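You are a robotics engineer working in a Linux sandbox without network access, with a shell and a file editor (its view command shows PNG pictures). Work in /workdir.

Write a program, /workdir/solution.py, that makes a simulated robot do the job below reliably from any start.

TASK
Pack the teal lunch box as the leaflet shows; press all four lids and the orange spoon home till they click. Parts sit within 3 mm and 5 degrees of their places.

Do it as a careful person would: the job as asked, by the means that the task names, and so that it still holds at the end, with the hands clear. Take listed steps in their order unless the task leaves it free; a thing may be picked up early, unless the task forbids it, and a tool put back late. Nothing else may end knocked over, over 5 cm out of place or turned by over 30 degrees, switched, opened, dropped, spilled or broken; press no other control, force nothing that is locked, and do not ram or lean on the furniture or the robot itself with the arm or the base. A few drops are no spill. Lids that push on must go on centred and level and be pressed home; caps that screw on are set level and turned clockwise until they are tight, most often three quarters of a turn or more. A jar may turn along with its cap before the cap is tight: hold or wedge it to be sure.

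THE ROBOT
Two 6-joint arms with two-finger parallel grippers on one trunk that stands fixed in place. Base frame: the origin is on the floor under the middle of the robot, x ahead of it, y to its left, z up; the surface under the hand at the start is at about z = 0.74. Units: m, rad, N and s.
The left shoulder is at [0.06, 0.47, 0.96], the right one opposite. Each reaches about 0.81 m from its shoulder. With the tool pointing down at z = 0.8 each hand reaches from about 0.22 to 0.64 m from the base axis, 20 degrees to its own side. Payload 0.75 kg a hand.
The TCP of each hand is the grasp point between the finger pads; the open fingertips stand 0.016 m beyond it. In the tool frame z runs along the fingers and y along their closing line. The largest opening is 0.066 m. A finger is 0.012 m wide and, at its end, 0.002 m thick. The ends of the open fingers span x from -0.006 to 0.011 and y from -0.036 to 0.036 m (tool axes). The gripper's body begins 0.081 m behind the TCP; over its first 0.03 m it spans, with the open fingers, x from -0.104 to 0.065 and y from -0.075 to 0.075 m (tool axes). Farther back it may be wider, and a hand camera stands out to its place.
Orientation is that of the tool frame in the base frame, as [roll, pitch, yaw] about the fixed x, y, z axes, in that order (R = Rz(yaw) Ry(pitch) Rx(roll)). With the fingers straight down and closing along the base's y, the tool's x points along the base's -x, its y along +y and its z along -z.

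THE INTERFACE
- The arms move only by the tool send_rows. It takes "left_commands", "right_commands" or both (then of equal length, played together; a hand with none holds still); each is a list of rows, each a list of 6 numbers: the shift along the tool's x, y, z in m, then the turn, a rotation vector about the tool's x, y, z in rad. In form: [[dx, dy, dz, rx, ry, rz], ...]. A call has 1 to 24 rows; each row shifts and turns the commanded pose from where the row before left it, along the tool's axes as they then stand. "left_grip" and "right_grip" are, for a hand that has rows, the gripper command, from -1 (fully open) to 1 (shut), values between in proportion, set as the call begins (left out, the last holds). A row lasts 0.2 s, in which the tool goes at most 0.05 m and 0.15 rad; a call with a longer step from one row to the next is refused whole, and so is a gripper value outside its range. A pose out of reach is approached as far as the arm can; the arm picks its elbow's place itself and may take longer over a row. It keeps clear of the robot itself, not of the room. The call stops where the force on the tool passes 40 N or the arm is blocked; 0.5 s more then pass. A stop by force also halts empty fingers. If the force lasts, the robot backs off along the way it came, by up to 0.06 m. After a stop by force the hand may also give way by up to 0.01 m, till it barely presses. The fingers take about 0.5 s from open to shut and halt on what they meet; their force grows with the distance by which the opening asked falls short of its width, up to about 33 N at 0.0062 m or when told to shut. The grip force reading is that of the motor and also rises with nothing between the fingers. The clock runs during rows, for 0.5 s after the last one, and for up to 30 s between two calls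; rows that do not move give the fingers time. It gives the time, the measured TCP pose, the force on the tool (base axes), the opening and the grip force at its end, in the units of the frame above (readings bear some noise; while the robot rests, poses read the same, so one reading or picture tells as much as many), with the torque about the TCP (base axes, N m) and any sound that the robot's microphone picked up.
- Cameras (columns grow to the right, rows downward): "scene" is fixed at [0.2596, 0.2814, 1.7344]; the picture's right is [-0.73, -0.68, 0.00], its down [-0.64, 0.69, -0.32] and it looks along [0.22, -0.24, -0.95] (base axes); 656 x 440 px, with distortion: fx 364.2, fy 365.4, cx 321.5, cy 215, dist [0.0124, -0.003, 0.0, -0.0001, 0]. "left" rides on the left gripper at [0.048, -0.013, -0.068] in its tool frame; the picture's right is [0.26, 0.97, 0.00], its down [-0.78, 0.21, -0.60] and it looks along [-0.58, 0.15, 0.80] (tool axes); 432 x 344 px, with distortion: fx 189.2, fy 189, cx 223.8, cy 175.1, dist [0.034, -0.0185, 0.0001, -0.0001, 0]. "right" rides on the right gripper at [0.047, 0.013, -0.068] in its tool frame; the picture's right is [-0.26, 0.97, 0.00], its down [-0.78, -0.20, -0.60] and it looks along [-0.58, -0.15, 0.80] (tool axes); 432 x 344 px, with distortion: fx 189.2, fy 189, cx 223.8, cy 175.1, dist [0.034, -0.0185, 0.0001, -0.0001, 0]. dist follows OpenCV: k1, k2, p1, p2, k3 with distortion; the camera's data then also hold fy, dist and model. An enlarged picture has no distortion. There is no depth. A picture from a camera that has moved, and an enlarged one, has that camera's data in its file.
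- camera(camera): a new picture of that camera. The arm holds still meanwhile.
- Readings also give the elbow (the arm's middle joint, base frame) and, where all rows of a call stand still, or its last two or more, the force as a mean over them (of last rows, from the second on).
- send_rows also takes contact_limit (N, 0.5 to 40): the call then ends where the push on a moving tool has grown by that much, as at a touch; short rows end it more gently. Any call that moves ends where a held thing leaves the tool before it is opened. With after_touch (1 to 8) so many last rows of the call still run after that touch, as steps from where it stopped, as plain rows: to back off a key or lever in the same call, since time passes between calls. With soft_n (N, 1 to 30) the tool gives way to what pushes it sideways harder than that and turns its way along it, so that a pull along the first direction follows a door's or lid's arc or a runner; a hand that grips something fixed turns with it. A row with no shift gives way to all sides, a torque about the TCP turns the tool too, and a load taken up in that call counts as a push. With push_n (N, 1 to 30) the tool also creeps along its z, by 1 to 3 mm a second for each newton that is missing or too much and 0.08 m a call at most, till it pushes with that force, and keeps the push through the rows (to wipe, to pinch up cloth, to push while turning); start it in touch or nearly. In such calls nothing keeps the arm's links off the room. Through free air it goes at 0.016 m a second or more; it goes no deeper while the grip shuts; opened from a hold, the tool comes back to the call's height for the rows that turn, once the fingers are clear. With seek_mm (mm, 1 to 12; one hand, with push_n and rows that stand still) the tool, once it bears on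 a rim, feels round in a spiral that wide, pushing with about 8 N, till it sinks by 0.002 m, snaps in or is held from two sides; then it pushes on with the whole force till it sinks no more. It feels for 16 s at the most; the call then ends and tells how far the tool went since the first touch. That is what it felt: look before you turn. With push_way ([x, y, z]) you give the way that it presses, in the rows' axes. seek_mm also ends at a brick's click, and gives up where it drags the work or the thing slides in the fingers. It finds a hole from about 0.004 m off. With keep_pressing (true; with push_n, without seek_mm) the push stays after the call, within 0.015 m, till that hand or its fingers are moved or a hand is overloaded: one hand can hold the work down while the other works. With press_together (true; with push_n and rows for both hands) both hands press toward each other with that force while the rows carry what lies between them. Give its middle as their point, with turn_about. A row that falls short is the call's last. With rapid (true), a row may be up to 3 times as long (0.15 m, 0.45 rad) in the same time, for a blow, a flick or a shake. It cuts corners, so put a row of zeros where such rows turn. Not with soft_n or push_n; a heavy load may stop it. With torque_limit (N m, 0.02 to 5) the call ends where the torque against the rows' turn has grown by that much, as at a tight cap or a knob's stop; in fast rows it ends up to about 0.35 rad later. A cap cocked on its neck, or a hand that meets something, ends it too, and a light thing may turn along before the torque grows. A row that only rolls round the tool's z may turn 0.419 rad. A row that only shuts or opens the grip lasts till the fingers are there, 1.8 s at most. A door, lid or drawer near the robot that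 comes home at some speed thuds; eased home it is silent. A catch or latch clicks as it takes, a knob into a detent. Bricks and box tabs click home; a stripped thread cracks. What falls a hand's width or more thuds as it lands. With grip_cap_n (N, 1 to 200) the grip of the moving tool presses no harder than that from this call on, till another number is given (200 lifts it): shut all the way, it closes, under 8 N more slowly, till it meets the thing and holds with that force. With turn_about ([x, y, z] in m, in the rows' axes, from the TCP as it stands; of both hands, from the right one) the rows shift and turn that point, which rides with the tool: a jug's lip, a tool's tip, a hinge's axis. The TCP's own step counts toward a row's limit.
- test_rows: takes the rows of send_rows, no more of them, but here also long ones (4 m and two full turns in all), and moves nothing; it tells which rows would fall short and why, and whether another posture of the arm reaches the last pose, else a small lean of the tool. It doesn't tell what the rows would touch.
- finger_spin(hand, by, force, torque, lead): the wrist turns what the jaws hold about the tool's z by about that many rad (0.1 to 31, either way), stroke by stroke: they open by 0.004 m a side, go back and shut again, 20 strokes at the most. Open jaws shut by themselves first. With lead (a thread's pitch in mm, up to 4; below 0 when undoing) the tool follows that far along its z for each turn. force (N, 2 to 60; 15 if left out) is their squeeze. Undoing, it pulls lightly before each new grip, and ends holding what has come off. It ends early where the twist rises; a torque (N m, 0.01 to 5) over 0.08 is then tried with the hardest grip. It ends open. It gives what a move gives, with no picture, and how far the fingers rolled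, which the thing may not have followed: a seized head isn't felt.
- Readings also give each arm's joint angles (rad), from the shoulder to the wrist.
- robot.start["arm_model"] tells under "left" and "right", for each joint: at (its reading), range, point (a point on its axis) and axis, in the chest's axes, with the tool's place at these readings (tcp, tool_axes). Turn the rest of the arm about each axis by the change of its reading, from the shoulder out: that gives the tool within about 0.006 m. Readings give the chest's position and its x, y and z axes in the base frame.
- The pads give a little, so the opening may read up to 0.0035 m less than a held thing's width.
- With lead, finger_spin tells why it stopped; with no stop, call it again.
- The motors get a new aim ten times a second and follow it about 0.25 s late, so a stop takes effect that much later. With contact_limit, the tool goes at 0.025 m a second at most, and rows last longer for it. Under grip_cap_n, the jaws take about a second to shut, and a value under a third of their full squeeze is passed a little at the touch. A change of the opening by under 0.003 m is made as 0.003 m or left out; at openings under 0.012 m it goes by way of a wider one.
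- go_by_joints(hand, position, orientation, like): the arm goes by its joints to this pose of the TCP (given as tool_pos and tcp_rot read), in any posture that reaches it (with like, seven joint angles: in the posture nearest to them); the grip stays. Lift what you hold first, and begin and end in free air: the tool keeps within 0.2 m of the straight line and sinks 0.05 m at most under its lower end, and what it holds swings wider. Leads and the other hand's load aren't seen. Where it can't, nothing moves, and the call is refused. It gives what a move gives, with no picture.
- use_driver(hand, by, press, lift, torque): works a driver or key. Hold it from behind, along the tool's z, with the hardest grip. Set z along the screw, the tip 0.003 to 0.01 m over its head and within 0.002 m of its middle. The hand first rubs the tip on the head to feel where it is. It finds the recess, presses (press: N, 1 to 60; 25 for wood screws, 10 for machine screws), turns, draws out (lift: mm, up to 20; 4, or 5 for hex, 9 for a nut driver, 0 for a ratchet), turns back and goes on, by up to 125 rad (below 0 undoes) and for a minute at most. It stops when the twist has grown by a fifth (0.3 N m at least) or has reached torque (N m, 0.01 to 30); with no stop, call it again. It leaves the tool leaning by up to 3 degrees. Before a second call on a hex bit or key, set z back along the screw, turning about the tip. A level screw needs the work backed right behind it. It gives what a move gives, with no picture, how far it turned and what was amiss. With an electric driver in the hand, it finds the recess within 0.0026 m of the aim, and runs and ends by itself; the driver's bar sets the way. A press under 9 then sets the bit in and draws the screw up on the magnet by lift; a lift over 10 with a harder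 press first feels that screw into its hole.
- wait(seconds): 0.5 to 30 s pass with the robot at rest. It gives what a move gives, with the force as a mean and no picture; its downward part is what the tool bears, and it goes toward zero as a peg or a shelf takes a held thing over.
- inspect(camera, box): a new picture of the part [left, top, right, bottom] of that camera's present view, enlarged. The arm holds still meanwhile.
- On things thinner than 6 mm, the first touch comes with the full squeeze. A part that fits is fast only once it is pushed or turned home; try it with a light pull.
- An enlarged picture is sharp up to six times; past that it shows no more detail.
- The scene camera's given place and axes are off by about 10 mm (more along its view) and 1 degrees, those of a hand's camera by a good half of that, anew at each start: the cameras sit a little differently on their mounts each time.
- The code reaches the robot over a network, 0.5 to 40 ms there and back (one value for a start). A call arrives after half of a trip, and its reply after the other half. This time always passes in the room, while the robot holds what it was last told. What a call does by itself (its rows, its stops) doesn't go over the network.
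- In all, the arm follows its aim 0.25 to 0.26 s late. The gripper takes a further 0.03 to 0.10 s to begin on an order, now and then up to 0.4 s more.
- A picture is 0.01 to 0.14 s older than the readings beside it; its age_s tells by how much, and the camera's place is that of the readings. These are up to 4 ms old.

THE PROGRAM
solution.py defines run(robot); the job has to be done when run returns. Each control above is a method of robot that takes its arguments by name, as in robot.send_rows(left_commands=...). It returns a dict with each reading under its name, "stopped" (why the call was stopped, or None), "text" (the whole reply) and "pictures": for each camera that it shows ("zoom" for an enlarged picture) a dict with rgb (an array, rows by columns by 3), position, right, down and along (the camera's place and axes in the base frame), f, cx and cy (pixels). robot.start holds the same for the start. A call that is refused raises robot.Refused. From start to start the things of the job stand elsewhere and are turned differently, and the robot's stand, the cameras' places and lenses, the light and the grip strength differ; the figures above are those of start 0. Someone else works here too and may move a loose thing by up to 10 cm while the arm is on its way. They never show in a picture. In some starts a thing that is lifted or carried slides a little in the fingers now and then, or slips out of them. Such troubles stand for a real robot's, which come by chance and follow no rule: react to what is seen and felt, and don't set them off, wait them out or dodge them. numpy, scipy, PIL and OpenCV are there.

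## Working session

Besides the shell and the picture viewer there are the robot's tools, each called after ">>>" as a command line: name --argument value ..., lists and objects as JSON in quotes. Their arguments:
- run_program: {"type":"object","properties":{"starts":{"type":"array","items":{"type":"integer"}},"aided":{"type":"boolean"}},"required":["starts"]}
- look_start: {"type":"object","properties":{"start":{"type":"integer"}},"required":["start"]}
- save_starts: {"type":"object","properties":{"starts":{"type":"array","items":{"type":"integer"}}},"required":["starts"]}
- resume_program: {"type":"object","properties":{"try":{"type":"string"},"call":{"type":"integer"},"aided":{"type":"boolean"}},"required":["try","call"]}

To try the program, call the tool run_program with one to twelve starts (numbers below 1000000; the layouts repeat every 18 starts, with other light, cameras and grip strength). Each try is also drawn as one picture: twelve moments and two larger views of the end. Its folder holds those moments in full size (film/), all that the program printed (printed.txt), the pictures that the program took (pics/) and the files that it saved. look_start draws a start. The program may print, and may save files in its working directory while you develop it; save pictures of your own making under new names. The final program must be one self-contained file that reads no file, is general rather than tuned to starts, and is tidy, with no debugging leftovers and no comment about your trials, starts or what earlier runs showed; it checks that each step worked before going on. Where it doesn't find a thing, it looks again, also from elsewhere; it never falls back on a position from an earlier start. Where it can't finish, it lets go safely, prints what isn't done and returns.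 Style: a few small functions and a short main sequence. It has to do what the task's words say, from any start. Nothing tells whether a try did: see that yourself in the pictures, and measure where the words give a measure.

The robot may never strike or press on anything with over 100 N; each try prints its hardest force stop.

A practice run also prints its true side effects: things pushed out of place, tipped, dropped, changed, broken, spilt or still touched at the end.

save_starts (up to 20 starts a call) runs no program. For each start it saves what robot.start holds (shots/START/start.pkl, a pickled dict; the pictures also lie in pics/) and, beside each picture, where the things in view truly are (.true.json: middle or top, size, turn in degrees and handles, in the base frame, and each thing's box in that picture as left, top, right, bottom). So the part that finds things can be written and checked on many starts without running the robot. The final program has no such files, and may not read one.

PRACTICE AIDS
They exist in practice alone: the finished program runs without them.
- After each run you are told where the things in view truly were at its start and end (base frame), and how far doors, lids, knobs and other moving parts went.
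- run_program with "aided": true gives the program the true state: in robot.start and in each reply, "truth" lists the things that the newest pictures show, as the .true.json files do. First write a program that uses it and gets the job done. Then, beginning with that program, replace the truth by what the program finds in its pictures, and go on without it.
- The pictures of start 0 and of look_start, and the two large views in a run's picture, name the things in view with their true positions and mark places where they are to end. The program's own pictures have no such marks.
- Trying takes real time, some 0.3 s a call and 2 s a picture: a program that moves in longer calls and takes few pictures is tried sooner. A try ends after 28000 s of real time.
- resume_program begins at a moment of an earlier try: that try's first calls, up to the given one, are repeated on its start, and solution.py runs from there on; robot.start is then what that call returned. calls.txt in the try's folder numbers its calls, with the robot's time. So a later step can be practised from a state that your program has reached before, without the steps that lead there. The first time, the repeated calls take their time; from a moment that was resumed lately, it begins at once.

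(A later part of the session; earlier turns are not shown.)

```bash
cd /workdir && cat src/30_vision.py src/50_bench.py
```

```text
# ---------------------------------------------------------------- fitting shapes to pictures

HUES = {  # each colour's range, as a stretch in the plane of warmth and greenness
    "green": (0.2 + 0.55j, 0.95 + 0.68j), "red": (0.85 - 0.28j, 2.1 - 0.4j), "yellow": (1.35 + 0.45j, 2.6 + 0.95j),
    "orange": (1.35 + 0.14j, 2.6 + 0.3j), "wood": (0.6 + 0.08j, 1.1 + 0.15j), "foil": (0.02j, 0.3 + 0.05j),
}
FOIL_GRAIN = 2 * MM  # how ragged the edge of crumpled foil looks
DETAILS = "any", "lit"  # the colours of faint edges, which are looked for only once the rest fits
CHANCE = np.random.default_rng(0)

Outline = namedtuple("Outline", "body piece points normals grain")


def likeness(rgb, colour):
    """A measure that is higher by one or more on a thing of this colour than beside it."""
    red, green, blue = np.moveaxis(np.log(rgb + 8), -1, 0)
    if colour in ("bright", "lit"):
        return 8 * green
    if colour == "dark":
        return -3 * np.maximum(red, np.maximum(green, blue))
    if colour == "teal":
        return 4.5 * np.minimum(green - red, 0.6)
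    if colour == "blue":
        return 5 * np.minimum(blue - green, 0.4)
    if colour == "cream":
        return 2.5 * red + 5 * np.minimum(red - blue, 0.45)
    start, end = HUES[colour]
    hue = red - blue + 1j * (green - (red + blue) / 2) - start
    return -2 * np.log(np.abs(hue - (hue / (end - start)).real.clip(0, 1) * (end - start)) + 0.15)


class Picture:
    """An undistorted picture and the frame of the camera that took it."""

    def __init__(self, data, camera):
        self.rgb = cv2.GaussianBlur(data["rgb"].astype(np.float32), (0, 0), 0.7)
        self.f, self.centre, self.camera = data["f"], np.array([data["cx"], data["cy"]]), camera
        self.size = np.array(self.rgb.shape[1::-1])
        self.maps = {}

    def project(self, points):
        local = apply(inv(self.camera.pose), points)
        depth = np.maximum(local[..., 2], 5 * MM)
        return local[..., :2] / depth[..., None] * self.f + self.centre, depth

    def contains(self, pixels):
        return ((pixels > 3) & (pixels < self.size - 4)).all(-1)

    def likeness(self, colour, x, y):
        if colour not in self.maps:
            self.maps[colour] = likeness(self.rgb, colour).astype(np.float32).ravel()
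        column, row = (np.clip(value + 0.5, 0, size - 1).astype(np.int32) for value, size in zip((x, y), self.size))
        return self.maps[colour].take(row * self.size[0] + column)


def outline(picture, body, piece, spacing):
    """Points along a piece's outline, in the body's frame, with their outward normals in the picture."""
    place = body.pose
    points = piece.cut(apply(inv(picture.camera.pose) @ place, piece.points)[:, 2] - 25 * MM)
    if len(points) < 3:
        return Outline(body, piece, points[:0], points[:0, :2], 1)
    pixels, depth = picture.project(apply(place, points))
    first = piece.corners(pixels)
    second = np.roll(first, -1)
    steps = pixels[second] - pixels[first]
    lengths = norm(steps, axis=1).clip(1e-9, 3000)
    lengths *= np.sqrt(50 / lengths).clip(0.5, 1)  # a long edge tells little more than a short one
    ends = np.cumsum(lengths)
    along = np.arange(spacing / 2, ends[-1], spacing)
    side = np.searchsorted(ends, along)
    a, b, share = first[side], second[side], 1 - (ends[side] - along) / lengths[side]
    share = (share * depth[a] / (share * depth[a] + (1 - share) * depth[b]))[:, None]
    normals = steps[side][:, ::-1] * (1, -1) / norm(steps[side], axis=1)[:, None]
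    grain = max(1, FOIL_GRAIN * picture.f / depth.mean()) if piece.colour == "foil" else 1
    samples = (1 - share) * points[a] + share * points[b]
    keep = samples[:, 2] > piece.floor
    if piece.colour in ("bright", "lit"):  # a top is brighter than its wall where that is in sight, and elsewhere may be lit
        rays, ways = samples - apply(inv(place), picture.camera.pose[:3, 3]), points[b] - points[a]
        keep = (np.cross(ways, rays)[:, 2] < -0.1 * norm(ways, axis=1) * norm(rays, axis=1)) == (piece.colour == "bright")
    return Outline(body, piece, samples[keep], normals[keep], grain)


def trace(picture, bodies, scene, fine=False, spacing=5, crop=True):
    """The outlines of bodies, as far as the scene leaves them in sight."""
    lines = [outline(picture, body, piece, spacing) for body in bodies for piece in body.pieces
             if piece.colour and (fine or piece.colour not in DETAILS)]
    world = np.vstack([np.zeros((0, 3))] + [apply(line.body.pose, line.points) for line in lines])
    seen = picture.contains(picture.project(world)[0]) | (not crop)
    owners = np.array([id(line.body) for line in lines for _ in line.points])
    for body in scene:
        back = inv(body.pose)
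        eye, local = apply(back, picture.camera.pose[:3, 3]), apply(back, world)
        for piece in body.pieces:
            if piece.planes is not None:
                seen[seen] = ~piece.hides(eye, local[seen], owners[seen] != id(body))
    keeps = np.split(seen, np.cumsum([len(line.points) for line in lines]))
    return [line._replace(points=line.points[keep], normals=line.normals[keep]) for line, keep in zip(lines, keeps) if keep.any()]


def tint(picture, body):
    """How much the inside of a body's outline speaks for or against it by its colour, from about -1 to 1."""
    piece = body.pieces[-1]
    x, y = picture.project(apply(body.pose, 0.7 * piece.points + 0.3 * piece.middle))[0].T
    return picture.likeness(piece.colour, x, y).mean() - 2.5 if piece.colour in HUES else 0


def contrast(picture, lines, shifts, margin, count):
    """For each shift of the lines, the share of about count of their points that lie within margin of a fitting edge."""
    back = inv(picture.camera.pose)
    every = max(1, sum(len(line.points) for line in lines) // count)
    total, used, first = np.zeros(len(shifts)), 0, 0
    for line in lines:
        points, normals = line.points[first::every], line.normals[first::every].astype(np.float32)
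        first = (first - len(line.points)) % every
        local = apply(back @ line.body.pose, points).astype(np.float32)
        x, y, z = (a[:, None] + b for a, b in zip((shifts @ back[:3, :3].T).astype(np.float32).T, local.T))
        scale = np.float32(picture.f) / np.maximum(z, 0.02)
        x, y = x * scale + np.float32(picture.centre[0]), y * scale + np.float32(picture.centre[1])
        dx, dy = normals.T * np.float32(margin * line.grain)
        inside, outside = (picture.likeness(line.piece.colour, x + k * dx, y + k * dy) for k in (-1, 1))
        total, used = total + np.clip(inside - outside, -0.3, 1).sum(1), used + len(points)
    return total / max(used, 1)


def best_shifts(sights, shifts, margin, usual=np.inf):
    """The shifts that lay lines best on pictures, with their scores, best first. A sight is a picture, lines and a sign."""
    def score(width, count):
        sizes = [np.sqrt(sum(len(line.points) for line in lines)) for _, lines, _ in sights]
        return sum(size * contrast(picture, lines, sign * shifts, width, count + 2 * len(lines))
                   for size, (picture, lines, sign) in zip(sizes, sights)) / max(sum(sizes), 1) - 0.03 * (norm(shifts, axis=1) / usual) ** 2
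    shifts = shifts[np.argsort(-score(margin, 12))[:60 + len(shifts) // 30]]
    scores = (score(margin, 130) + 0.3 * score(margin / 2, 130)) / 1.3
    order = np.argsort(-scores)
    return shifts[order], scores[order]


def find_edges(picture, line, reach):
    """For each point of a line, how many pixels outside it the three likeliest edges lie, and how clear they are (0 to 1)."""
    pixels, normals = picture.project(apply(line.body.pose, line.points))[0], line.normals * line.grain
    steps = np.arange(-reach - 3.5, reach + 3.6, 0.5)
    ray = pixels[:, None] + steps[:, None] * normals[:, None]
    profile = sum(cv2.remap(picture.rgb, (ray + aside * normals[:, None, ::-1] * (1, -1)).astype(np.float32), None,
                            cv2.INTER_LINEAR, borderMode=cv2.BORDER_REPLICATE) for aside in (-1.5, 0, 1.5)) / 3
    slope = norm(profile[:, 8:-4] - profile[:, 4:-8], axis=2) / (profile[:, 6:-6].max(2) + 40)
    fall = np.ones_like(slope)
    if line.piece.colour != "any":
        like = likeness(profile, line.piece.colour)
        fall = np.clip(like[:, 2:-10] - like[:, 10:-2], 0, 1)
        if line.piece.colour == "foil":
            slope = np.maximum(like[:, 4:-8] - like[:, 8:-4], 0) / 6
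    low, top, high, fall = slope[:, :-2], slope[:, 1:-1], slope[:, 2:], fall[:, 1:-1]
    clarity = np.minimum(top / 0.1, 1) * np.clip(2 * fall - 0.3, 0, 1)
    clarity *= (top >= low) & (top > high) & (clarity > 0.3)
    shifts = steps[7:-7] + 0.25 * np.clip((high - low) / np.maximum(2 * top - low - high, 1e-6), -1, 1)
    best = np.argsort(-clarity * np.sqrt(top) * np.exp(-0.5 * (steps[7:-7] / reach) ** 2))[:, :3]
    return np.take_along_axis(shifts, best, 1), np.take_along_axis(clarity, best, 1)


def sensitivity(picture, line):
    """By how many pixels a line's points move outward as they shift and turn about the origin."""
    world, normals = apply(line.body.pose, line.points), line.normals / line.grain
    pixels, depth = picture.project(world)
    slope = np.c_[normals * picture.f, -((pixels - picture.centre) * normals).sum(1)] / depth[:, None]
    slope = slope @ picture.camera.pose[:3, :3].T
    return np.c_[slope, np.cross(world, slope)]


def lever(frame):
    """The shift and turn about the origin that a small step of a frame amounts to."""
    axes = frame.parent.pose[:3, :3] if frame.parent else np.eye(3)
    return np.block([[axes, np.cross(frame.pose[:3, 3], axes, axis=0)], [np.zeros((3, 3)), axes]])


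@dataclass
class Match:
    """How an outline agrees with pictures: the hits among the count of its main points, and the same with its details."""
    hits: int = 0
    count: int = 0
    all_hits: int = 0
    all_count: int = 0

    def __add__(self, other):
        return Match(*np.add(astuple(self), astuple(other)))

    @property
    def share(self):
        return max(self.hits / (self.count + 4), 0.9 * self.all_hits / (self.all_count + 4))

    @property
    def merit(self):
        return 1.5 * self.all_hits - 0.5 * self.all_count


def total(matches, bodies):
    return sum((matches[body] for body in bodies if body in matches), Match())


class Guess:
    """Frames that may be moved, each with how far off its present pose may be. Steps count in these spreads."""

    def __init__(self, spreads):
        self.frames, self.spreads = list(spreads), np.array(list(spreads.values()))
        self.poses = self.present()

    def offsets(self):
        steps = [offset(first, frame.local) for first, frame in zip(self.poses, self.frames)]
        return (steps / np.maximum(self.spreads, 1e-9) * (self.spreads > 0)).ravel()

    def slopes(self, sights):
        """By how many pixels the points of lines in pictures move outward with each step."""
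        levers = [lever(frame) * spreads for frame, spreads in zip(self.frames, self.spreads)]
        return np.vstack([sensitivity(picture, line) @ np.hstack([
            ((frame in line.body.chain()) - (frame in picture.camera.chain())) * matrix
            for frame, matrix in zip(self.frames, levers)]) for picture, line in sights])

    def move(self, steps):
        for frame, step in zip(self.frames, steps.reshape(-1, 6) * self.spreads):
            frame.local = moved(frame.local, step)

    def present(self):
        return [frame.local for frame in self.frames]

    def restore(self, poses):
        for frame, local in zip(self.frames, poses):
            frame.local = local

    def undo(self):
        self.restore(self.poses)


def surprise(offsets):
    """How many points on edges it takes to make such offsets believable. Large ones do happen, as when a thing slips."""
    return 8 * np.log1p(offsets ** 2 / 4).sum(-1)


def settle(slopes, edges, clarity, offsets, trials, scales):
    """Draws each trial step toward the edges that are near it. Gives the best one, and its stiffness."""
    for scale in scales:
        misses = edges - (trials @ slopes.T)[..., None]
        weights = clarity / (1 + (misses / scale) ** 2) ** 2 / max(1, scale) ** 2
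        weights *= weights == weights.max(-1, keepdims=True)
        springs = 1.5 / (1 + (offsets + trials) ** 2 / 4)
        stiffness = (slopes.T * weights.sum(-1)[:, None]) @ slopes + springs[:, None] * np.eye(len(offsets))
        pull = (weights * misses).sum(-1) @ slopes - springs * (offsets + trials)
        trials = trials + np.linalg.solve(stiffness, pull[..., None])[..., 0]
    gains = (clarity / (1 + (edges - (trials @ slopes.T)[..., None]) ** 2)).max(-1).sum(-1)
    best = (gains - surprise(offsets + trials)).argmax()
    return trials[best], stiffness[best]


def search(slopes, edges, clarity, offsets, scales, leaps):
    """The step that lays most points on edges. In a leap, points that lie on none are tried on those around them."""
    step, stiffness = settle(slopes, edges, clarity, offsets, np.zeros((1, len(offsets))), scales)
    for _ in range(leaps):
        misses = edges - (slopes @ step)[:, None]
        ways = np.linalg.solve(stiffness, slopes.T).T
        play = (ways * slopes).sum(1, keepdims=True) + 0.001
        odds = np.cumsum(clarity * np.sqrt(play.clip(max=4)) * ((np.abs(misses) < 1.3) * clarity == 0).all(1, keepdims=True))
        rows, which = np.unravel_index(np.searchsorted(odds, odds[-1] * CHANCE.random(24)), edges.shape)
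        ways = ways[rows] / play[rows] * misses[rows, which, None]
        step, stiffness = settle(slopes, edges, clarity, offsets, step + np.vstack([0 * step, ways]), (3, 2, 1.4, 1))
    return step


def fit(pictures, bodies, scene, guess, rounds=((6, 0), (4, 0), (2, 0), (2, 0))):
    """Moves the frames of a guess till the bodies fit the pictures, and tells how well each body then matches.

    Each round has a reach in pixels and a number of leaps.
    """
    matches = {body: Match() for body in bodies}
    for reach, leaps in rounds:
        sights = [(picture, line) for picture in pictures for line in trace(picture, bodies, scene, fine=reach <= 10)]
        if not sights:
            return matches
        edges, clarity = map(np.vstack, zip(*(find_edges(*sight, reach) for sight in sights)))
        slopes, offsets = guess.slopes(sights), guess.offsets()
        step, used = -offsets, slopes.any(0)
        step[used] = search(slopes[:, used], edges, clarity, offsets[used], min(reach, 8) * np.array([0.6, 0.4, 0.3]), leaps)
        guess.move(step)
    hits = ((np.abs(edges - (slopes @ step)[:, None]) < 1.3) & (clarity > 0)).any(1)
    for (_, line), good in zip(sights, np.split(hits, np.cumsum([len(line.points) for _, line in sights]))):
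        main = line.piece.colour not in DETAILS
        matches[line.body] += Match(main * good.sum(), main * len(good), good.sum(), len(good))
    return matches


# ---------------------------------------------------------------- the map

PACKED, STANDING = spread(1, 1, 0, 0, 0, 0.5), spread(2.5, 2.5, 0, 0, 0, 1)
ASTRAY, ROUGH = spread(4, 4, 0, 0, 0, 3), spread(8, 8, 0, 0, 0, 5)
FIXED = np.zeros(6)
HELD, RELEASED = spread(1.5, 0.7, 1.5, 1, 2, 1), spread(2, 2, 2, 2, 2, 3)


class Relief:
    """How high the bodies, each widened by margin, stand around a spot."""

    CELL, SIZE = 0.5 * MM, 1500

    def __init__(self, bodies, middle, margin):
        self.corner, self.heights = middle[:2] - self.CELL * self.SIZE / 2, np.full((self.SIZE, self.SIZE), TABLE, np.float32)
        slices = []
        for points in (apply(body.pose, piece.points) for body in bodies for piece in body.pieces if piece.planes is not None):
            slices += [points[points[:, 2] > level - 0.6 * MM] for level in np.unique(points[:, 2].round(3))]
        for points in sorted(slices, key=lambda points: points[:, 2].min()):
            hull = cv2.convexHull(self.cells(points))
            cv2.fillConvexPoly(self.heights, hull, float(points[:, 2].min()))
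            cv2.polylines(self.heights, [hull], True, float(points[:, 2].min()), max(1, round(2 * margin / self.CELL)))

    def cells(self, points):
        return np.round((points[..., :2] - self.corner) / self.CELL).astype(np.int32)

    def at(self, points):
        cells = self.cells(points).clip(0, self.SIZE - 1)
        return self.heights[cells[..., 1], cells[..., 0]]

    def depth(self, poses, points):
        """For each pose, how far it would have to rise for all its points to be free."""
        world = apply_each(poses, points)
        return (self.at(world) - world[..., 2]).max(-1)


class Bench:
    """The two hands, and the map of the things that they have found."""

    def __init__(self, robot):
        self.robot = Link(robot)
        self.hands = self.left, self.right = Hand(self.robot, "left"), Hand(self.robot, "right")
        self.overhead = Overhead(self.robot)
        self.kit, self.trays = [], []
        self.box, self.lid = self.add("teal lunch box", box_shape(), ends=2), self.add("lunch box lid", box_lid_shape(), ends=2)
        self.box.local = flat(0.45, 0.03, TABLE)  # where the search for it begins

    def add(self, *details, **more):
        self.kit.append(Body(*details, **more))
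        return self.kit[-1]

    def other(self, hand):
        return self.left if hand is self.right else self.right

    def things(self):
        return [thing for thing in self.kit if all(frame.found for frame in thing.chain())]

    def family(self, thing):
        """A thing and all that it carries."""
        return [other for other in self.kit if thing in other.chain()]

    def standing(self, but=None):
        """The things that no hand holds, without one of them and what it carries."""
        return [thing for thing in self.things() if not {but, self.left.tool, self.right.tool} & set(thing.chain())]

    def scene(self):
        return self.things() + [part for hand in self.hands for part in hand.parts + [hand.forearm]]

    def align(self, eye, pictures, marks):
        """Shifts a tool's pose to where its picture of the marks, and the others' pictures of its load, roughly fit."""
        own = pictures[eye]
        sights = [(own, trace(own, marks, self.scene()), -1)]
        sights += [(other, trace(other, [eye.load], self.scene()), 1) for other in pictures.values() if eye.load and other is not own]
        depths = [own.project(apply(line.body.pose, line.points))[1] for _, lines, _ in sights for line in lines]
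        if depths:
            depth, (shift, tilt) = np.median(np.concatenate(depths)), 2.4 * eye.spread()[[0, 3]]
            across, step = np.hypot(shift, tilt * depth), 3 * depth / own.f
            shifts = grid((across, across, shift), (step, step, 0.02 * depth)) @ eye.camera.pose[:3, :3].T
            eye.tool.local = pose(best_shifts(sights, shifts, 3, across / 2.4)[0][0]) @ eye.tool.local

    def nudged(self, thing, picture, place):
        """A place for a standing thing, shifted by up to a finger's width to where the thing roughly fits a picture."""
        before, thing.local = thing.local, place
        lines = trace(picture, self.family(thing), self.scene())
        if lines:
            step = max(1.5 * picture.project(thing.pose[:3, 3])[1] / picture.f, 0.8 * MM)
            shift = best_shifts([(picture, lines, 1)], grid((12 * MM, 12 * MM, 0), step), 2.5, 7 * MM)[0][0]
            place = place @ inv(thing.pose) @ pose(shift) @ thing.pose
        thing.local = before
        return place

    def adjust(self, pictures, focus=None, loose=(), fixed=()):
        """Fits the map and the cameras to pictures, given by eye. The loose things come with the doubt in their poses."""
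        things, eyes = self.things(), sorted((eye for eye in pictures if eye not in fixed), key=lambda eye: eye.load is not None)
        marks = [thing for thing in self.standing() if not focus or focus.chain()[-1] in thing.chain()]
        loose = {**{eye.load: HELD for eye in eyes if eye.load}, **({focus: ASTRAY} if focus else {}), **dict(loose)}
        guess = Guess({**{thing: PACKED if thing.parent else STANDING for thing in things}, **loose,
                       **{thing: FIXED for thing in things if thing in fixed}, **{eye.tool: eye.spread() for eye in eyes}})
        bodies, results = things + [finger for eye in eyes if eye.load for finger in eye.fingers], []
        for twist in (0, 1.3, -1.3):
            guess.undo()
            for eye in eyes:
                eye.tool.local = moved(eye.tool.local, twist * eye.spread() * np.r_[0, 0, 0, eye.tool.pose[:3, 2]])
                self.align(eye, pictures, marks)
                if focus and focus not in fixed and eye is eyes[0] and twist >= 0:
                    focus.local = self.nudged(focus, pictures[eye], focus.local)
            matches = fit(pictures.values(), bodies, self.scene(), guess, ((24, 3), (10, 2), (5, 1), (2, 0)))
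            whole = total(matches, {*marks, *loose})
            results.append((total(matches, things).merit - 1.5 * surprise(guess.offsets()), whole, matches, guess.present()))
            if whole.share > 0.8:
                break
        _, whole, matches, poses = max(results, key=lambda result: result[0])
        if whole.all_hits < 12 or whole.share < 0.38:
            guess.undo()
            return {thing: Match() for thing in things}
        guess.restore(poses)
        for thing, before in zip(things, guess.poses):
            match = total(matches, self.family(thing))
            if match.share < (0.25 if thing in loose else 0.6 + 3 / (match.count + 1)):
                thing.local = before
        for eye in eyes:
            eye.trust(np.clip(2.4 - 3.3 * whole.share, 0, 0.6))
        return matches

    def vacant(self, thing, spots):
        """Those of the spots where nothing else stands, nor a twin close by, at the height of what is there."""
        others = self.standing(but=thing)
        spots = np.c_[spots[:, :2], Relief(others, spots.mean(0), 5 * MM).at(spots)]
        for twin in [other for other in others if other.name == thing.name]:
            spots = spots[norm(spots - twin.pose[:3, 3], axis=1) > 25 * MM]
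        return spots[spots[:, 2] < TABLE + 6 * MM]

    def candidates(self, thing, picture, middle, reach):
        """The few poses, upright and within reach of middle, in which a thing's outline lies best on a picture."""
        step = max(2.5 * MM, 2.2 * picture.project(middle)[1] / picture.f)
        spots = self.vacant(thing, middle[:2] + grid((reach, reach), step))
        spots, family = spots[picture.contains(picture.project(spots)[0])], self.family(thing)
        trials, chosen, before = [], [], thing.local
        for yaw in np.arange(0, thing.period / thing.ends, 1.5 * step / thing.radius) if len(spots) else ():
            thing.local = flat(*middle, yaw)
            lines = trace(picture, [body for body in family if body is thing or body.radius > 0.1], family, spacing=3, crop=False)
            shifts, scores = best_shifts([(picture, lines, 1)], spots - middle, 2.5)
            trials += [(score, flat(*(middle + shift), yaw)) for shift, score in zip(shifts[:60], scores)]
        for score, thing.local in sorted(trials, key=lambda trial: -trial[0])[:600]:
            if score > 0.2 and len(chosen) < 12 and all(norm((thing.local - other)[:3, 3]) > 12 * MM for _, other in chosen):
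                chosen.append((score + 0.15 * tint(picture, thing), thing.local))
        thing.local, chosen = before, sorted(chosen, key=lambda trial: -trial[0])[:4]
        return [place @ at(yaw=180 * end) for _, place in chosen for end in range(thing.ends)]

    def choose(self, thing, pictures, places, doubt=ROUGH, least=0.55, lead=0):
        """Puts a thing into the map at that one of the places where it fits pictures best; the first has a lead.

        Gives the number of that place, from 1, or 0 if the thing has less than the least share of hits there.
        """
        results, family, before = [], self.family(thing), (thing.local, thing.found)
        thing.found = True
        for number, thing.local in enumerate(places, 1):
            guess = Guess({thing: doubt, **{eye.tool: eye.spread() for eye in pictures}})
            match = total(fit(pictures.values(), family, self.scene(), guess), family)
            colour = np.mean([tint(picture, thing) for picture in pictures.values()])
            results.append((match.merit + 6 * colour + lead * (number == 1), match.share + 0.1 * colour, number, guess.present()))
            guess.undo()
        _, share, number, poses = max(results, key=lambda result: result[0], default=(0, 0, 0, ()))
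        if share < least:
            thing.local, thing.found = before
            return 0
        guess.restore(poses)
        return number

    def has_slid(self, hand, pictures):
        """Tells whether a load has slid or swung between the fingers, and if so follows it in the map."""
        thing, before, axes, trials = hand.load, hand.load.local, hand.tool.pose[:3, :3], []
        shifts = grid((21 * MM, 0, 21 * MM), 1.5 * MM) @ axes.T
        for swing in range(-24, 25, 6):
            thing.local = about(TIP, about_y(swing * DEG)) @ before
            sights = [(picture, trace(picture, [thing], self.scene()), 1) for picture in pictures.values()]
            best, scores = best_shifts(sights, shifts, 2.5, 20 * MM)
            trials.append((scores[0] - abs(swing) / 400, pose(best[0] @ axes) @ thing.local))
        thing.local, trials = before, sorted(trials, key=lambda trial: -trial[0])
        return self.choose(thing, pictures, [before] + [place for _, place in trials[:3]], HELD, 0.4, lead=22) > 1
```

```bash
cd /workdir && cat src/40_arm.py
```

```text
# ---------------------------------------------------------------- arms and hands

FAST, GENTLE, SLOW = 0.2, 0.06, 0.025  # m/s
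TIP = np.array([3.8, 0, 16]) * MM  # the point between the fingertips
WIDE_OPEN = 65.9 * MM
ARM_JOINTS = np.array([1, 1, 1, 0, 0, 0])
WRIST_BAND = 0.009  # the wrist moves in jerks of about this size


class Link:
    """The robot's controls, with a count of the clicks that it has heard."""

    def __init__(self, robot):
        self.robot, self.start, self.clicks = robot, robot.start, 0

    def call(self, control, **arguments):
        try:
            reply = getattr(self.robot, control)(**arguments)
        except self.robot.Refused as refusal:
            raise Trouble(f"the robot refused: {refusal}") from refusal
        self.clicks += any(sound in str(reply.get("heard")) for sound in ("snap", "click"))
        return reply


class Arm:
    """Kinematics of one arm, and moves that allow for the sag and the friction of its joints. Poses are as read."""

    STIFFNESS = np.array([43, 230, 180, 12, 60, 10])
    LEAD = np.array([[-5, -23, -7, -8, -12, -5], [5, 6, 15, 5, -2, 7]]) * 1e-3  # of a falling and a rising joint's aim

    def __init__(self, robot, side):
        self.robot, self.side, self.sign = robot, side, 1 if side == "right" else -1
        model = robot.start["arm_model"][side]
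        shoulder, elbow, wrist = np.array(model["point"])[[1, 3, 5]]
        self.shoulder = shoulder + robot.start["chest position"]
        self.upper, self.fore, self.length = norm(elbow - shoulder), norm(wrist - elbow), norm(model["tcp"] - wrist)
        self.bend = np.arctan2(norm((elbow - shoulder)[:2]), (elbow - shoulder)[2]) - model["at"][1]
        self.limits = np.delete(model["range"], 2, axis=0).T
        self.lead = self.LEAD
        self.note(robot.start)
        self.command = self.read

    def note(self, reply):
        """Takes the joint angles from both kinds of reading."""
        joints = np.delete(reply[self.side + "_joint angles"], 2)
        tool = pose(reply[self.side + "_tool_pos"], Rotation.from_euler("xyz", reply[self.side + "_tcp_rot"]).as_matrix())
        weights = np.repeat([3, 0.6], 3)
        slopes = self.jacobian(joints) * weights[:, None]
        self.q = joints + np.linalg.solve(slopes.T @ slopes + np.eye(6), slopes.T @ (weights * offset(self.forward(joints), tool)))
        self.read, self.width = self.forward(self.q), reply[self.side + "_grip_width"]

    def forward(self, q):
        base = about_z(self.sign * q[0])
        upper, fore = base @ about_y(q[1] + self.bend), base @ about_y(q[1] + q[2])
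        tool = fore @ about_z(self.sign * q[3]) @ about_y(q[4]) @ about_z(self.sign * q[5])
        return pose(self.shoulder + self.upper * upper[:, 2] + self.fore * fore[:, 2] + self.length * tool[:, 2], tool)

    def jacobian(self, q, spot=(0, 0, 0)):
        """How a spot on the tool shifts and turns with each joint."""
        here, *near = (self.forward(q + step) @ pose(spot) for step in 1e-5 * np.eye(7, 6, -1))
        return np.array([offset(here, there) for there in near]).T / 1e-5

    def solve(self, tool):
        """Joint angles for a tool pose, with the arm stretched toward it if it is too far."""
        to_wrist = tool[:3, 3] - self.length * tool[:3, 2] - self.shoulder
        heading, distance = np.arctan2(to_wrist[1], to_wrist[0]), norm(to_wrist)
        slope = np.arctan2(norm(to_wrist[:2]), to_wrist[2])
        upper, fore = (np.arccos(min((a * a + distance ** 2 - b * b) / (2 * a * distance), 1))
                       for a, b in ((self.upper, self.fore), (self.fore, self.upper)))
        m = (about_z(heading) @ about_y(slope + fore)).T @ tool[:3, :3]
        return np.array([self.sign * heading, slope - upper - self.bend, upper + fore + self.bend,
                         self.sign * np.arctan2(m[1, 2], m[0, 2]), np.arccos(min(m[2, 2], 1)),
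                         self.sign * np.arctan2(m[2, 1], -m[2, 0])])

    def slack(self, q):
        """How far the joints stay from their ends, from a stretched arm and from a straight wrist."""
        return min((q - self.limits[0]).min(), (self.limits[1] - q).min(), (q[2] - self.bend - 0.12) / 2, q[4] - 0.15)

    def nearest(self, tool):
        """Joint angles for a tool pose that is drawn toward the shoulder as far as it is out of reach."""
        inward = (self.shoulder - tool[:3, 3]) * (1, 1, 0)
        for share in np.arange(0, 0.3, 0.002):
            q = self.solve(pose(share * inward) @ tool)
            if q[1] < self.limits[1, 1] - 0.015 and q[2] > self.bend + 0.14:
                break
        return q

    def way(self, start, goal, speed):
        """Joint angles, row by row, for a straight way on which the tool turns about the vertical as its wrist allows."""
        shift, change = goal[:3, 3] - start[:3, 3], goal[:3, :3] @ start[:3, :3].T
        short = yaw_of(change)
        tilt, ways = Rotation.from_matrix(about_z(-short) @ change).as_rotvec(), []
        for spin in (short, short - np.copysign(2 * np.pi, short))[:1 + (abs(short) > 0.05)]:
            count = int(max(norm(shift), 0.3 * (abs(spin) + norm(tilt))) / (0.2 * speed)) + 1
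            steps = np.r_[0.5, np.ones(count - 1), 0.5] if speed > SLOW else np.ones(count)
            ways.append([self.nearest(pose(start[:3, 3] + s * shift, about_z(s * spin) @ turn(s * tilt) @ start[:3, :3]))
                         for s in np.cumsum(steps) / count])
        return min(ways, key=lambda way: np.abs(np.diff([self.solve(start)] + way, axis=0)).sum())

    def send(self, aims, **options):
        """Commands these joint angles, row by row."""
        rows = []
        for aim in aims:
            step = offset(self.command, self.forward(np.clip(aim, self.limits[0] + 0.004, self.limits[1] - 0.004)))
            parts = int(max(norm(step[:3]) / 0.049, norm(step[3:]) / 0.148)) + 1
            for _ in range(parts):
                rows.append((step.reshape(2, 3) @ self.command[:3, :3] / parts).ravel().tolist())
                self.command = moved(self.command, step / parts)
        for first in range(0, len(rows), 24):
            reply = self.robot.call("send_rows", **{self.side + "_commands": rows[first:first + 24]}, **options)
            self.note(reply)
            if reply["stopped"]:
                self.command = self.read
                raise Trouble(f"the {self.side} arm was stopped: {reply['stopped']}")

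    def aims(self, way):
        """For each step of a way, aims that lead the joints by what they need to turn in that sense; and the last senses.

        Where the shoulder or the elbow turns back in a slow move, its friction is first taken up gently.
        """
        steps, aim, last, sense = [], self.solve(self.command), self.q, np.zeros(6)
        for q in way:
            step = (q - last) * (np.abs(q - last) > 0.001)
            sense = np.where(step != 0, np.sign(step), sense)
            lead = np.where(sense > 0, self.lead[1], self.lead[0])
            slack = np.where(sense != 0, last + lead - aim, 0)
            gently = np.abs(slack[1:3]).max() > 0.014 and np.abs(step[:3]).max() < 0.025
            steps.append([aim + share * slack for share in (0.4, 0.75, 1) if gently] + [np.where(sense != 0, q + lead, aim)])
            aim, last = steps[-1][-1], last + step
        return steps, sense

    def steady(self, way, spot, wrist, band):
        """The way of a spot on the tool, with a wrist that keeps its angles while they are within band of the right ones."""
        slopes, steadied = self.jacobian(way[-1], spot)[:3, :3], []
        for q in way:
            wrist = np.clip(wrist, q[3:] - band, q[3:] + band)
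            arm, place = q[:3], apply(self.forward(q), spot)
            for _ in range(3):
                arm = arm + np.linalg.solve(slopes, place - apply(self.forward(np.r_[arm, wrist]), spot))
                arm[2] = max(arm[2], self.bend + 0.1)
            steadied.append(np.r_[arm, wrist])
        return np.array(steadied)

    def swoop(self, top, goal, spot, wrist):
        """Comes down from top to goal with the wrist at these angles, and learns the other joints' leads from how it ends."""
        descent = [self.nearest(top)] + self.way(top, goal, SLOW)
        for _ in range(3):
            wrong = np.abs(wrist - self.q[3:]) > WRIST_BAND
            if wrong.any() or norm((apply(self.read, spot) - apply(top, spot))[:2]) > 4 * MM:
                way = self.way(self.read, top, GENTLE)
                way.append(self.steady(descent[:1], spot, np.where(wrong, wrist, self.q[3:]), np.inf)[0])
                self.follow(np.vstack([self.steady(way[:-1], spot, self.q[3:], 0.06), way[-1]]), learn=np.r_[0, 0, 0, wrong])
        ascent, descent = (self.steady(way, spot, self.q[3:], np.inf) for way in (self.way(self.read, top, GENTLE), descent))
        way = np.vstack([ascent, descent[[0, 0, 0]], descent])
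        if abs(descent[-1, 0] - self.q[0]) < 0.0006:
            way[:, 0] = self.q[0]
        else:
            way[len(ascent):, 0] = descent[-1, 0]
            way[len(ascent):len(ascent) + 3, 0] -= (0.014, 0.014, 0.007)
        self.follow(way, learn=ARM_JOINTS)

    def follow(self, way, learn=0):
        """Goes along a way. The joints to learn adapt their leads to how they end."""
        steps, sense = self.aims(way)
        self.send(sum(steps, []) + steps[-1][-1:])
        change = 0.7 * learn * np.clip(way[-1] - self.q, -0.012, 0.012) * np.array([sense < 0, sense > 0])
        self.lead = np.clip(self.lead + change, self.LEAD - 0.018, self.LEAD + 0.018)

    def relax(self):
        """Takes all strain off the tool where it stands."""
        self.send(np.linspace(self.solve(self.command), self.q + self.LEAD.mean(0), 4)[1:])

    def press(self, force, spot):
        """Presses down with a spot on the tool, harder and harder, till something clicks or gives way."""
        lag = -self.jacobian(self.q, spot)[2] / self.STIFFNESS
        start, clicks, height = self.q + self.LEAD.mean(0), self.robot.clicks, apply(self.read, spot)[2]
        try:
            for newtons in np.arange(4, force + 1, 4):
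                self.send([start + (newtons - 2) * lag, start + newtons * lag])
                if self.robot.clicks > clicks or apply(self.read, spot)[2] < height - 18 * MM:
                    break
        except Trouble:
            pass  # the robot's own limit on force has ended the push
        self.relax()


class Eye:
    """A camera on a tool, whose pose in the map is in some doubt, from 0 to 1."""

    def mount(self, robot, side, tool):
        self.robot, self.side, self.lens, self.load = robot, side, robot.start["pictures"][side], None
        axes = Rotation.from_matrix(np.transpose([self.lens[key] for key in ("right", "down", "along")])).as_matrix()
        place = pose(self.lens["position"], axes)
        self.tool = tool or Frame(place)
        self.camera = Frame(inv(self.tool.pose) @ place, self.tool)

    def picture(self, points=None):
        """A picture of the whole view, or of the part of it that shows these points."""
        whole = Picture(self.lens, self.camera)
        size, middle = whole.size, whole.size / 2
        if points is not None:
            pixels = np.clip(whole.project(points)[0], 0, size)
            size = size * np.clip(((np.ptp(pixels, axis=0) + 10 + 24 * self.doubt) / size).max(), 0.25, 1)
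            middle = np.clip((pixels.min(0) + pixels.max(0)) / 2, size / 2, whole.size - size / 2)
        box = np.round(np.r_[middle - size / 2, middle + size / 2]).astype(int).tolist()
        return Picture(self.robot.call("inspect", camera=self.side, box=box)["pictures"]["zoom"], self.camera)


class Overhead(Eye):
    """The fixed camera above the table."""

    def __init__(self, robot):
        self.mount(robot, "scene", None)
        self.doubt, self.fingers = 1, []

    def spread(self):
        return spread(4, 4, 12, 0.25, 0.25, 0.8) * (0.2 + self.doubt)

    def trust(self, doubt):
        self.doubt = doubt


class Hand(Arm, Eye):
    """An arm with its gripper and camera. Poses are those of the map: the bias is what the readings lack."""

    OPENINGS = (0, 4, 15.8, 33.1, 50, 65.9), (1, 0.9, 0.5, 0, -0.5, -1)

    def __init__(self, robot, side):
        self.memories, self.tool = [(np.eye(4), np.zeros(6), 1.0)], Frame(np.eye(4))  # readings with their bias and its doubt
        self.fingers, self.palm = [Body("finger", finger_shape(way)) for way in (1, -1)], Body("palm", palm_shape())
        self.parts = self.fingers + [self.palm]
        self.edges = [np.vstack([piece.edges(spacing) for piece in part.pieces])
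                      for part, spacing in zip(self.parts, (4 * MM, 4 * MM, 12 * MM))]
        for part in self.parts:
            part.parent = self.tool
        self.forearm, self.mount_known = Body("forearm", forearm_shape()), False
        super().__init__(robot, side)
        self.mount(robot, side, self.tool)

    def note(self, reply):
        super().note(reply)
        self.bias, self.doubt = self.recall(self.read)
        self.tool.local = moved(self.read, self.bias)
        for finger, way in zip(self.fingers, (1, -1)):
            finger.local = pose((0, way * self.width / 2, 0))
        axes = about_z(self.sign * self.q[0]) @ about_y(self.q[1] + self.q[2] + np.pi)
        self.forearm.local = pose(apply(self.tool.pose, (0, 0, -self.length)), axes)

    def recall(self, tool):
        """The bias that was seen nearest to a tool pose, and the doubt in it."""
        readings, biases, doubts = map(np.array, zip(*self.memories))
        doubts += 4 * norm((readings - tool)[:, :3, 3], axis=1) + 0.5 * norm((readings - tool)[:, :3, :3], axis=(1, 2))
        return biases[doubts.argmin()], min(doubts.min(), 1)

    def spread(self):
        """How far off the tool's pose may be."""
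        return spread(8, 8, 8, 1.8, 1.8, 1.8) * (0.12 + self.doubt)

    def trust(self, doubt):
        """Takes the tool's fitted pose as true, with some doubt left. What was seen before counts for less."""
        self.bias, self.doubt = offset(self.read, self.tool.local), doubt
        self.memories = [(read, bias, max(old, 0.4, doubt) + 0.002) for read, bias, old in self.memories] + [(self.read, self.bias, doubt)]

    def reading(self, tool):
        return moved(tool, -self.recall(moved(tool, -self.bias))[0])

    def hull(self, width=None):
        """Points all over the gripper and its load, in the tool's axes."""
        half = (0, (self.width if width is None else width) / 2, 0)
        parts = [self.edges[0] + half, self.edges[1] - half, self.edges[2]]
        if self.load and width is None:
            parts += [apply(self.load.local, piece.edges(4 * MM)) for piece in self.load.pieces if piece.planes is not None]
        return np.vstack(parts)

    def strain(self, tools):
        """What it costs to take each of these tool poses: little, unless the arm is stretched or the wrist straight or wound up."""
        to_wrist = tools[..., :3, 3] - self.length * tools[..., :3, 2] - self.bias[:3] - self.shoulder
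        distance, span = norm(to_wrist[..., :2], axis=-1), norm(to_wrist, axis=-1)
        roll, lean = ((to_wrist[..., :2] * tools[..., :2, axis]).sum(-1) / distance for axis in (0, 2))
        roll /= norm(tools[..., :2, 0], axis=-1)
        fore = np.arccos(np.minimum((self.fore ** 2 + span ** 2 - self.upper ** 2) / (2 * self.fore * span), 1))
        bend = np.arctan2(-lean, -tools[..., 2, 2]) + np.pi - np.arctan2(distance, to_wrist[..., 2]) - fore
        return ((np.maximum(distance - 0.535, 0) / 0.025) ** 2 + (np.maximum(0.5 - bend, 0) / 0.1) ** 2 + 0.3 * (1 + roll)
                + 40 * ((distance > 0.59) | (roll > 0.85) | (bend < 0.2)))

    def route(self, goals, speed):
        stops = [self.read] + [self.reading(goal) for goal in goals]
        return [self.way(start, goal, speed) for start, goal in zip(stops, stops[1:])]

    def go(self, *goals, speed=GENTLE):
        self.follow(sum(self.route(goals, speed), []))

    def approach(self, top, goal, onward, spot, play):
        """Comes down on goal the same slow way again and again, till a spot on the tool ends within play of its place.

        The wrist is already set for the onward pose, so that it need not move on the way there.
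        """
        for _ in range(4):
            self.swoop(self.reading(top), self.reading(goal), spot, self.nearest(self.reading(onward))[3:])
            if self.miss(goal, spot) < play:
                break
        if self.miss(goal, spot) > 7 * MM:
            raise BadHold(f"the {self.side} hand does not get to where it should")

    def miss(self, goal, spot):
        """How far a spot on the tool lies from where it would with the tool at goal. Height counts for less."""
        return norm((apply(self.tool.pose, spot) - apply(goal, spot)) * (1, 1, 0.3))

    def lower(self, spot, *goals):
        """Brings a spot on the tool down through the goals in short stages. Tells whether nothing held it up."""
        stages = [stage for way in self.route(goals, SLOW) for stage in np.array_split(way, (len(way) + 1) // 2)]
        still = np.abs(stages[-1][-1] - self.q)[3:].max() < 3.5 * WRIST_BAND
        way = self.steady(np.vstack(stages), spot, self.q[3:], np.inf if still else 1.5 * WRIST_BAND)
        way[:, 0] = np.where(np.maximum.accumulate(np.abs(way[:, 0] - self.q[0])) < 0.002, self.q[0], way[:, 0])
        steps, slopes, trim = self.aims(way)[0], self.jacobian(way[-1], spot)[:3, :3], np.zeros(3)
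        for stage in stages:
            self.send([aim + np.r_[np.linalg.solve(slopes, trim), 0, 0, 0] for _ in stage for aim in steps.pop(0)])
            miss = apply(self.forward(stage[-1]), spot) - apply(self.read, spot)
            if miss[2] < -5 * MM:
                return False
            trim = np.clip(trim + 0.6 * miss, -3 * MM, 3 * MM)
        return True

    def wriggle(self, spot, goal, sway):
        """Takes a spot on the tool a short way down, while the arm's turn and the wrist's bend sway it to and fro."""
        way = self.steady(np.linspace(self.q, self.nearest(self.reading(goal)), 21)[1:], spot, self.q[3:], np.inf)
        swing = np.linalg.solve(self.jacobian(self.q, spot)[:2, [0, 4]], sway[:2])
        way[:, [0, 4]] += np.outer(np.sin(np.arange(1, 21) * np.pi / 4), swing)
        self.follow(way)

    def shift(self, goal, spot):
        """Takes a spot on the tool a short way, with a still wrist."""
        self.follow(self.steady(self.route([goal], SLOW)[0], spot, self.q[3:], np.inf))

    def holds(self, width):
        return max(width - 5 * MM, 0.9 * MM) < self.width < width + 4 * MM

    def grip(self, width, squeeze=200):
        order = float(np.interp(width / MM, *self.OPENINGS))
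        self.send([self.solve(self.command)] * (3 if squeeze > 8 else 9), grip_cap_n=squeeze, **{self.side + "_grip": order})

    def view(self, spot, distance, elevation, aside=0):
        """The tool pose from which the camera sees spot clear of the fingers, drawn toward the shoulder if need be."""
        x, y, _ = spot - self.shoulder
        eye = spot - distance * about_z(np.arctan2(y, x) + aside * DEG) @ about_y(elevation * DEG)[:, 0]
        for _ in range(30):
            x, y, z = spot - eye
            rotation = about_z(np.arctan2(y, x)) @ about_y(np.pi / 2 + np.arctan2(-z, np.hypot(x, y)) + 17 * DEG)
            tool = pose(eye - rotation @ self.camera.local[:3, 3], rotation)
            if self.slack(self.solve(self.reading(tool))) > 0.15:
                break
            eye = eye + 0.04 * (self.shoulder + (0.2, 0, 0.15) - eye)
        return tool

    def find_mount(self):
        """Finds from the empty fingers how the camera sits on the gripper."""
        picture = self.picture()
        guess, lines = Guess({self.camera: spread(5, 5, 5, 0.4, 0.4, 0.4)}), trace(picture, self.fingers, self.parts, spacing=2)
        shifts, _ = best_shifts([(picture, lines, 1)], grid([15 * MM] * 3, 1.2 * MM), 3)
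        self.camera.local = pose(-shifts[0] @ self.tool.pose[:3, :3]) @ self.camera.local
        self.mount_known = min(match.share for match in fit([picture], self.fingers, self.parts, guess).values()) > 0.55
        if not self.mount_known:
            guess.undo()
```

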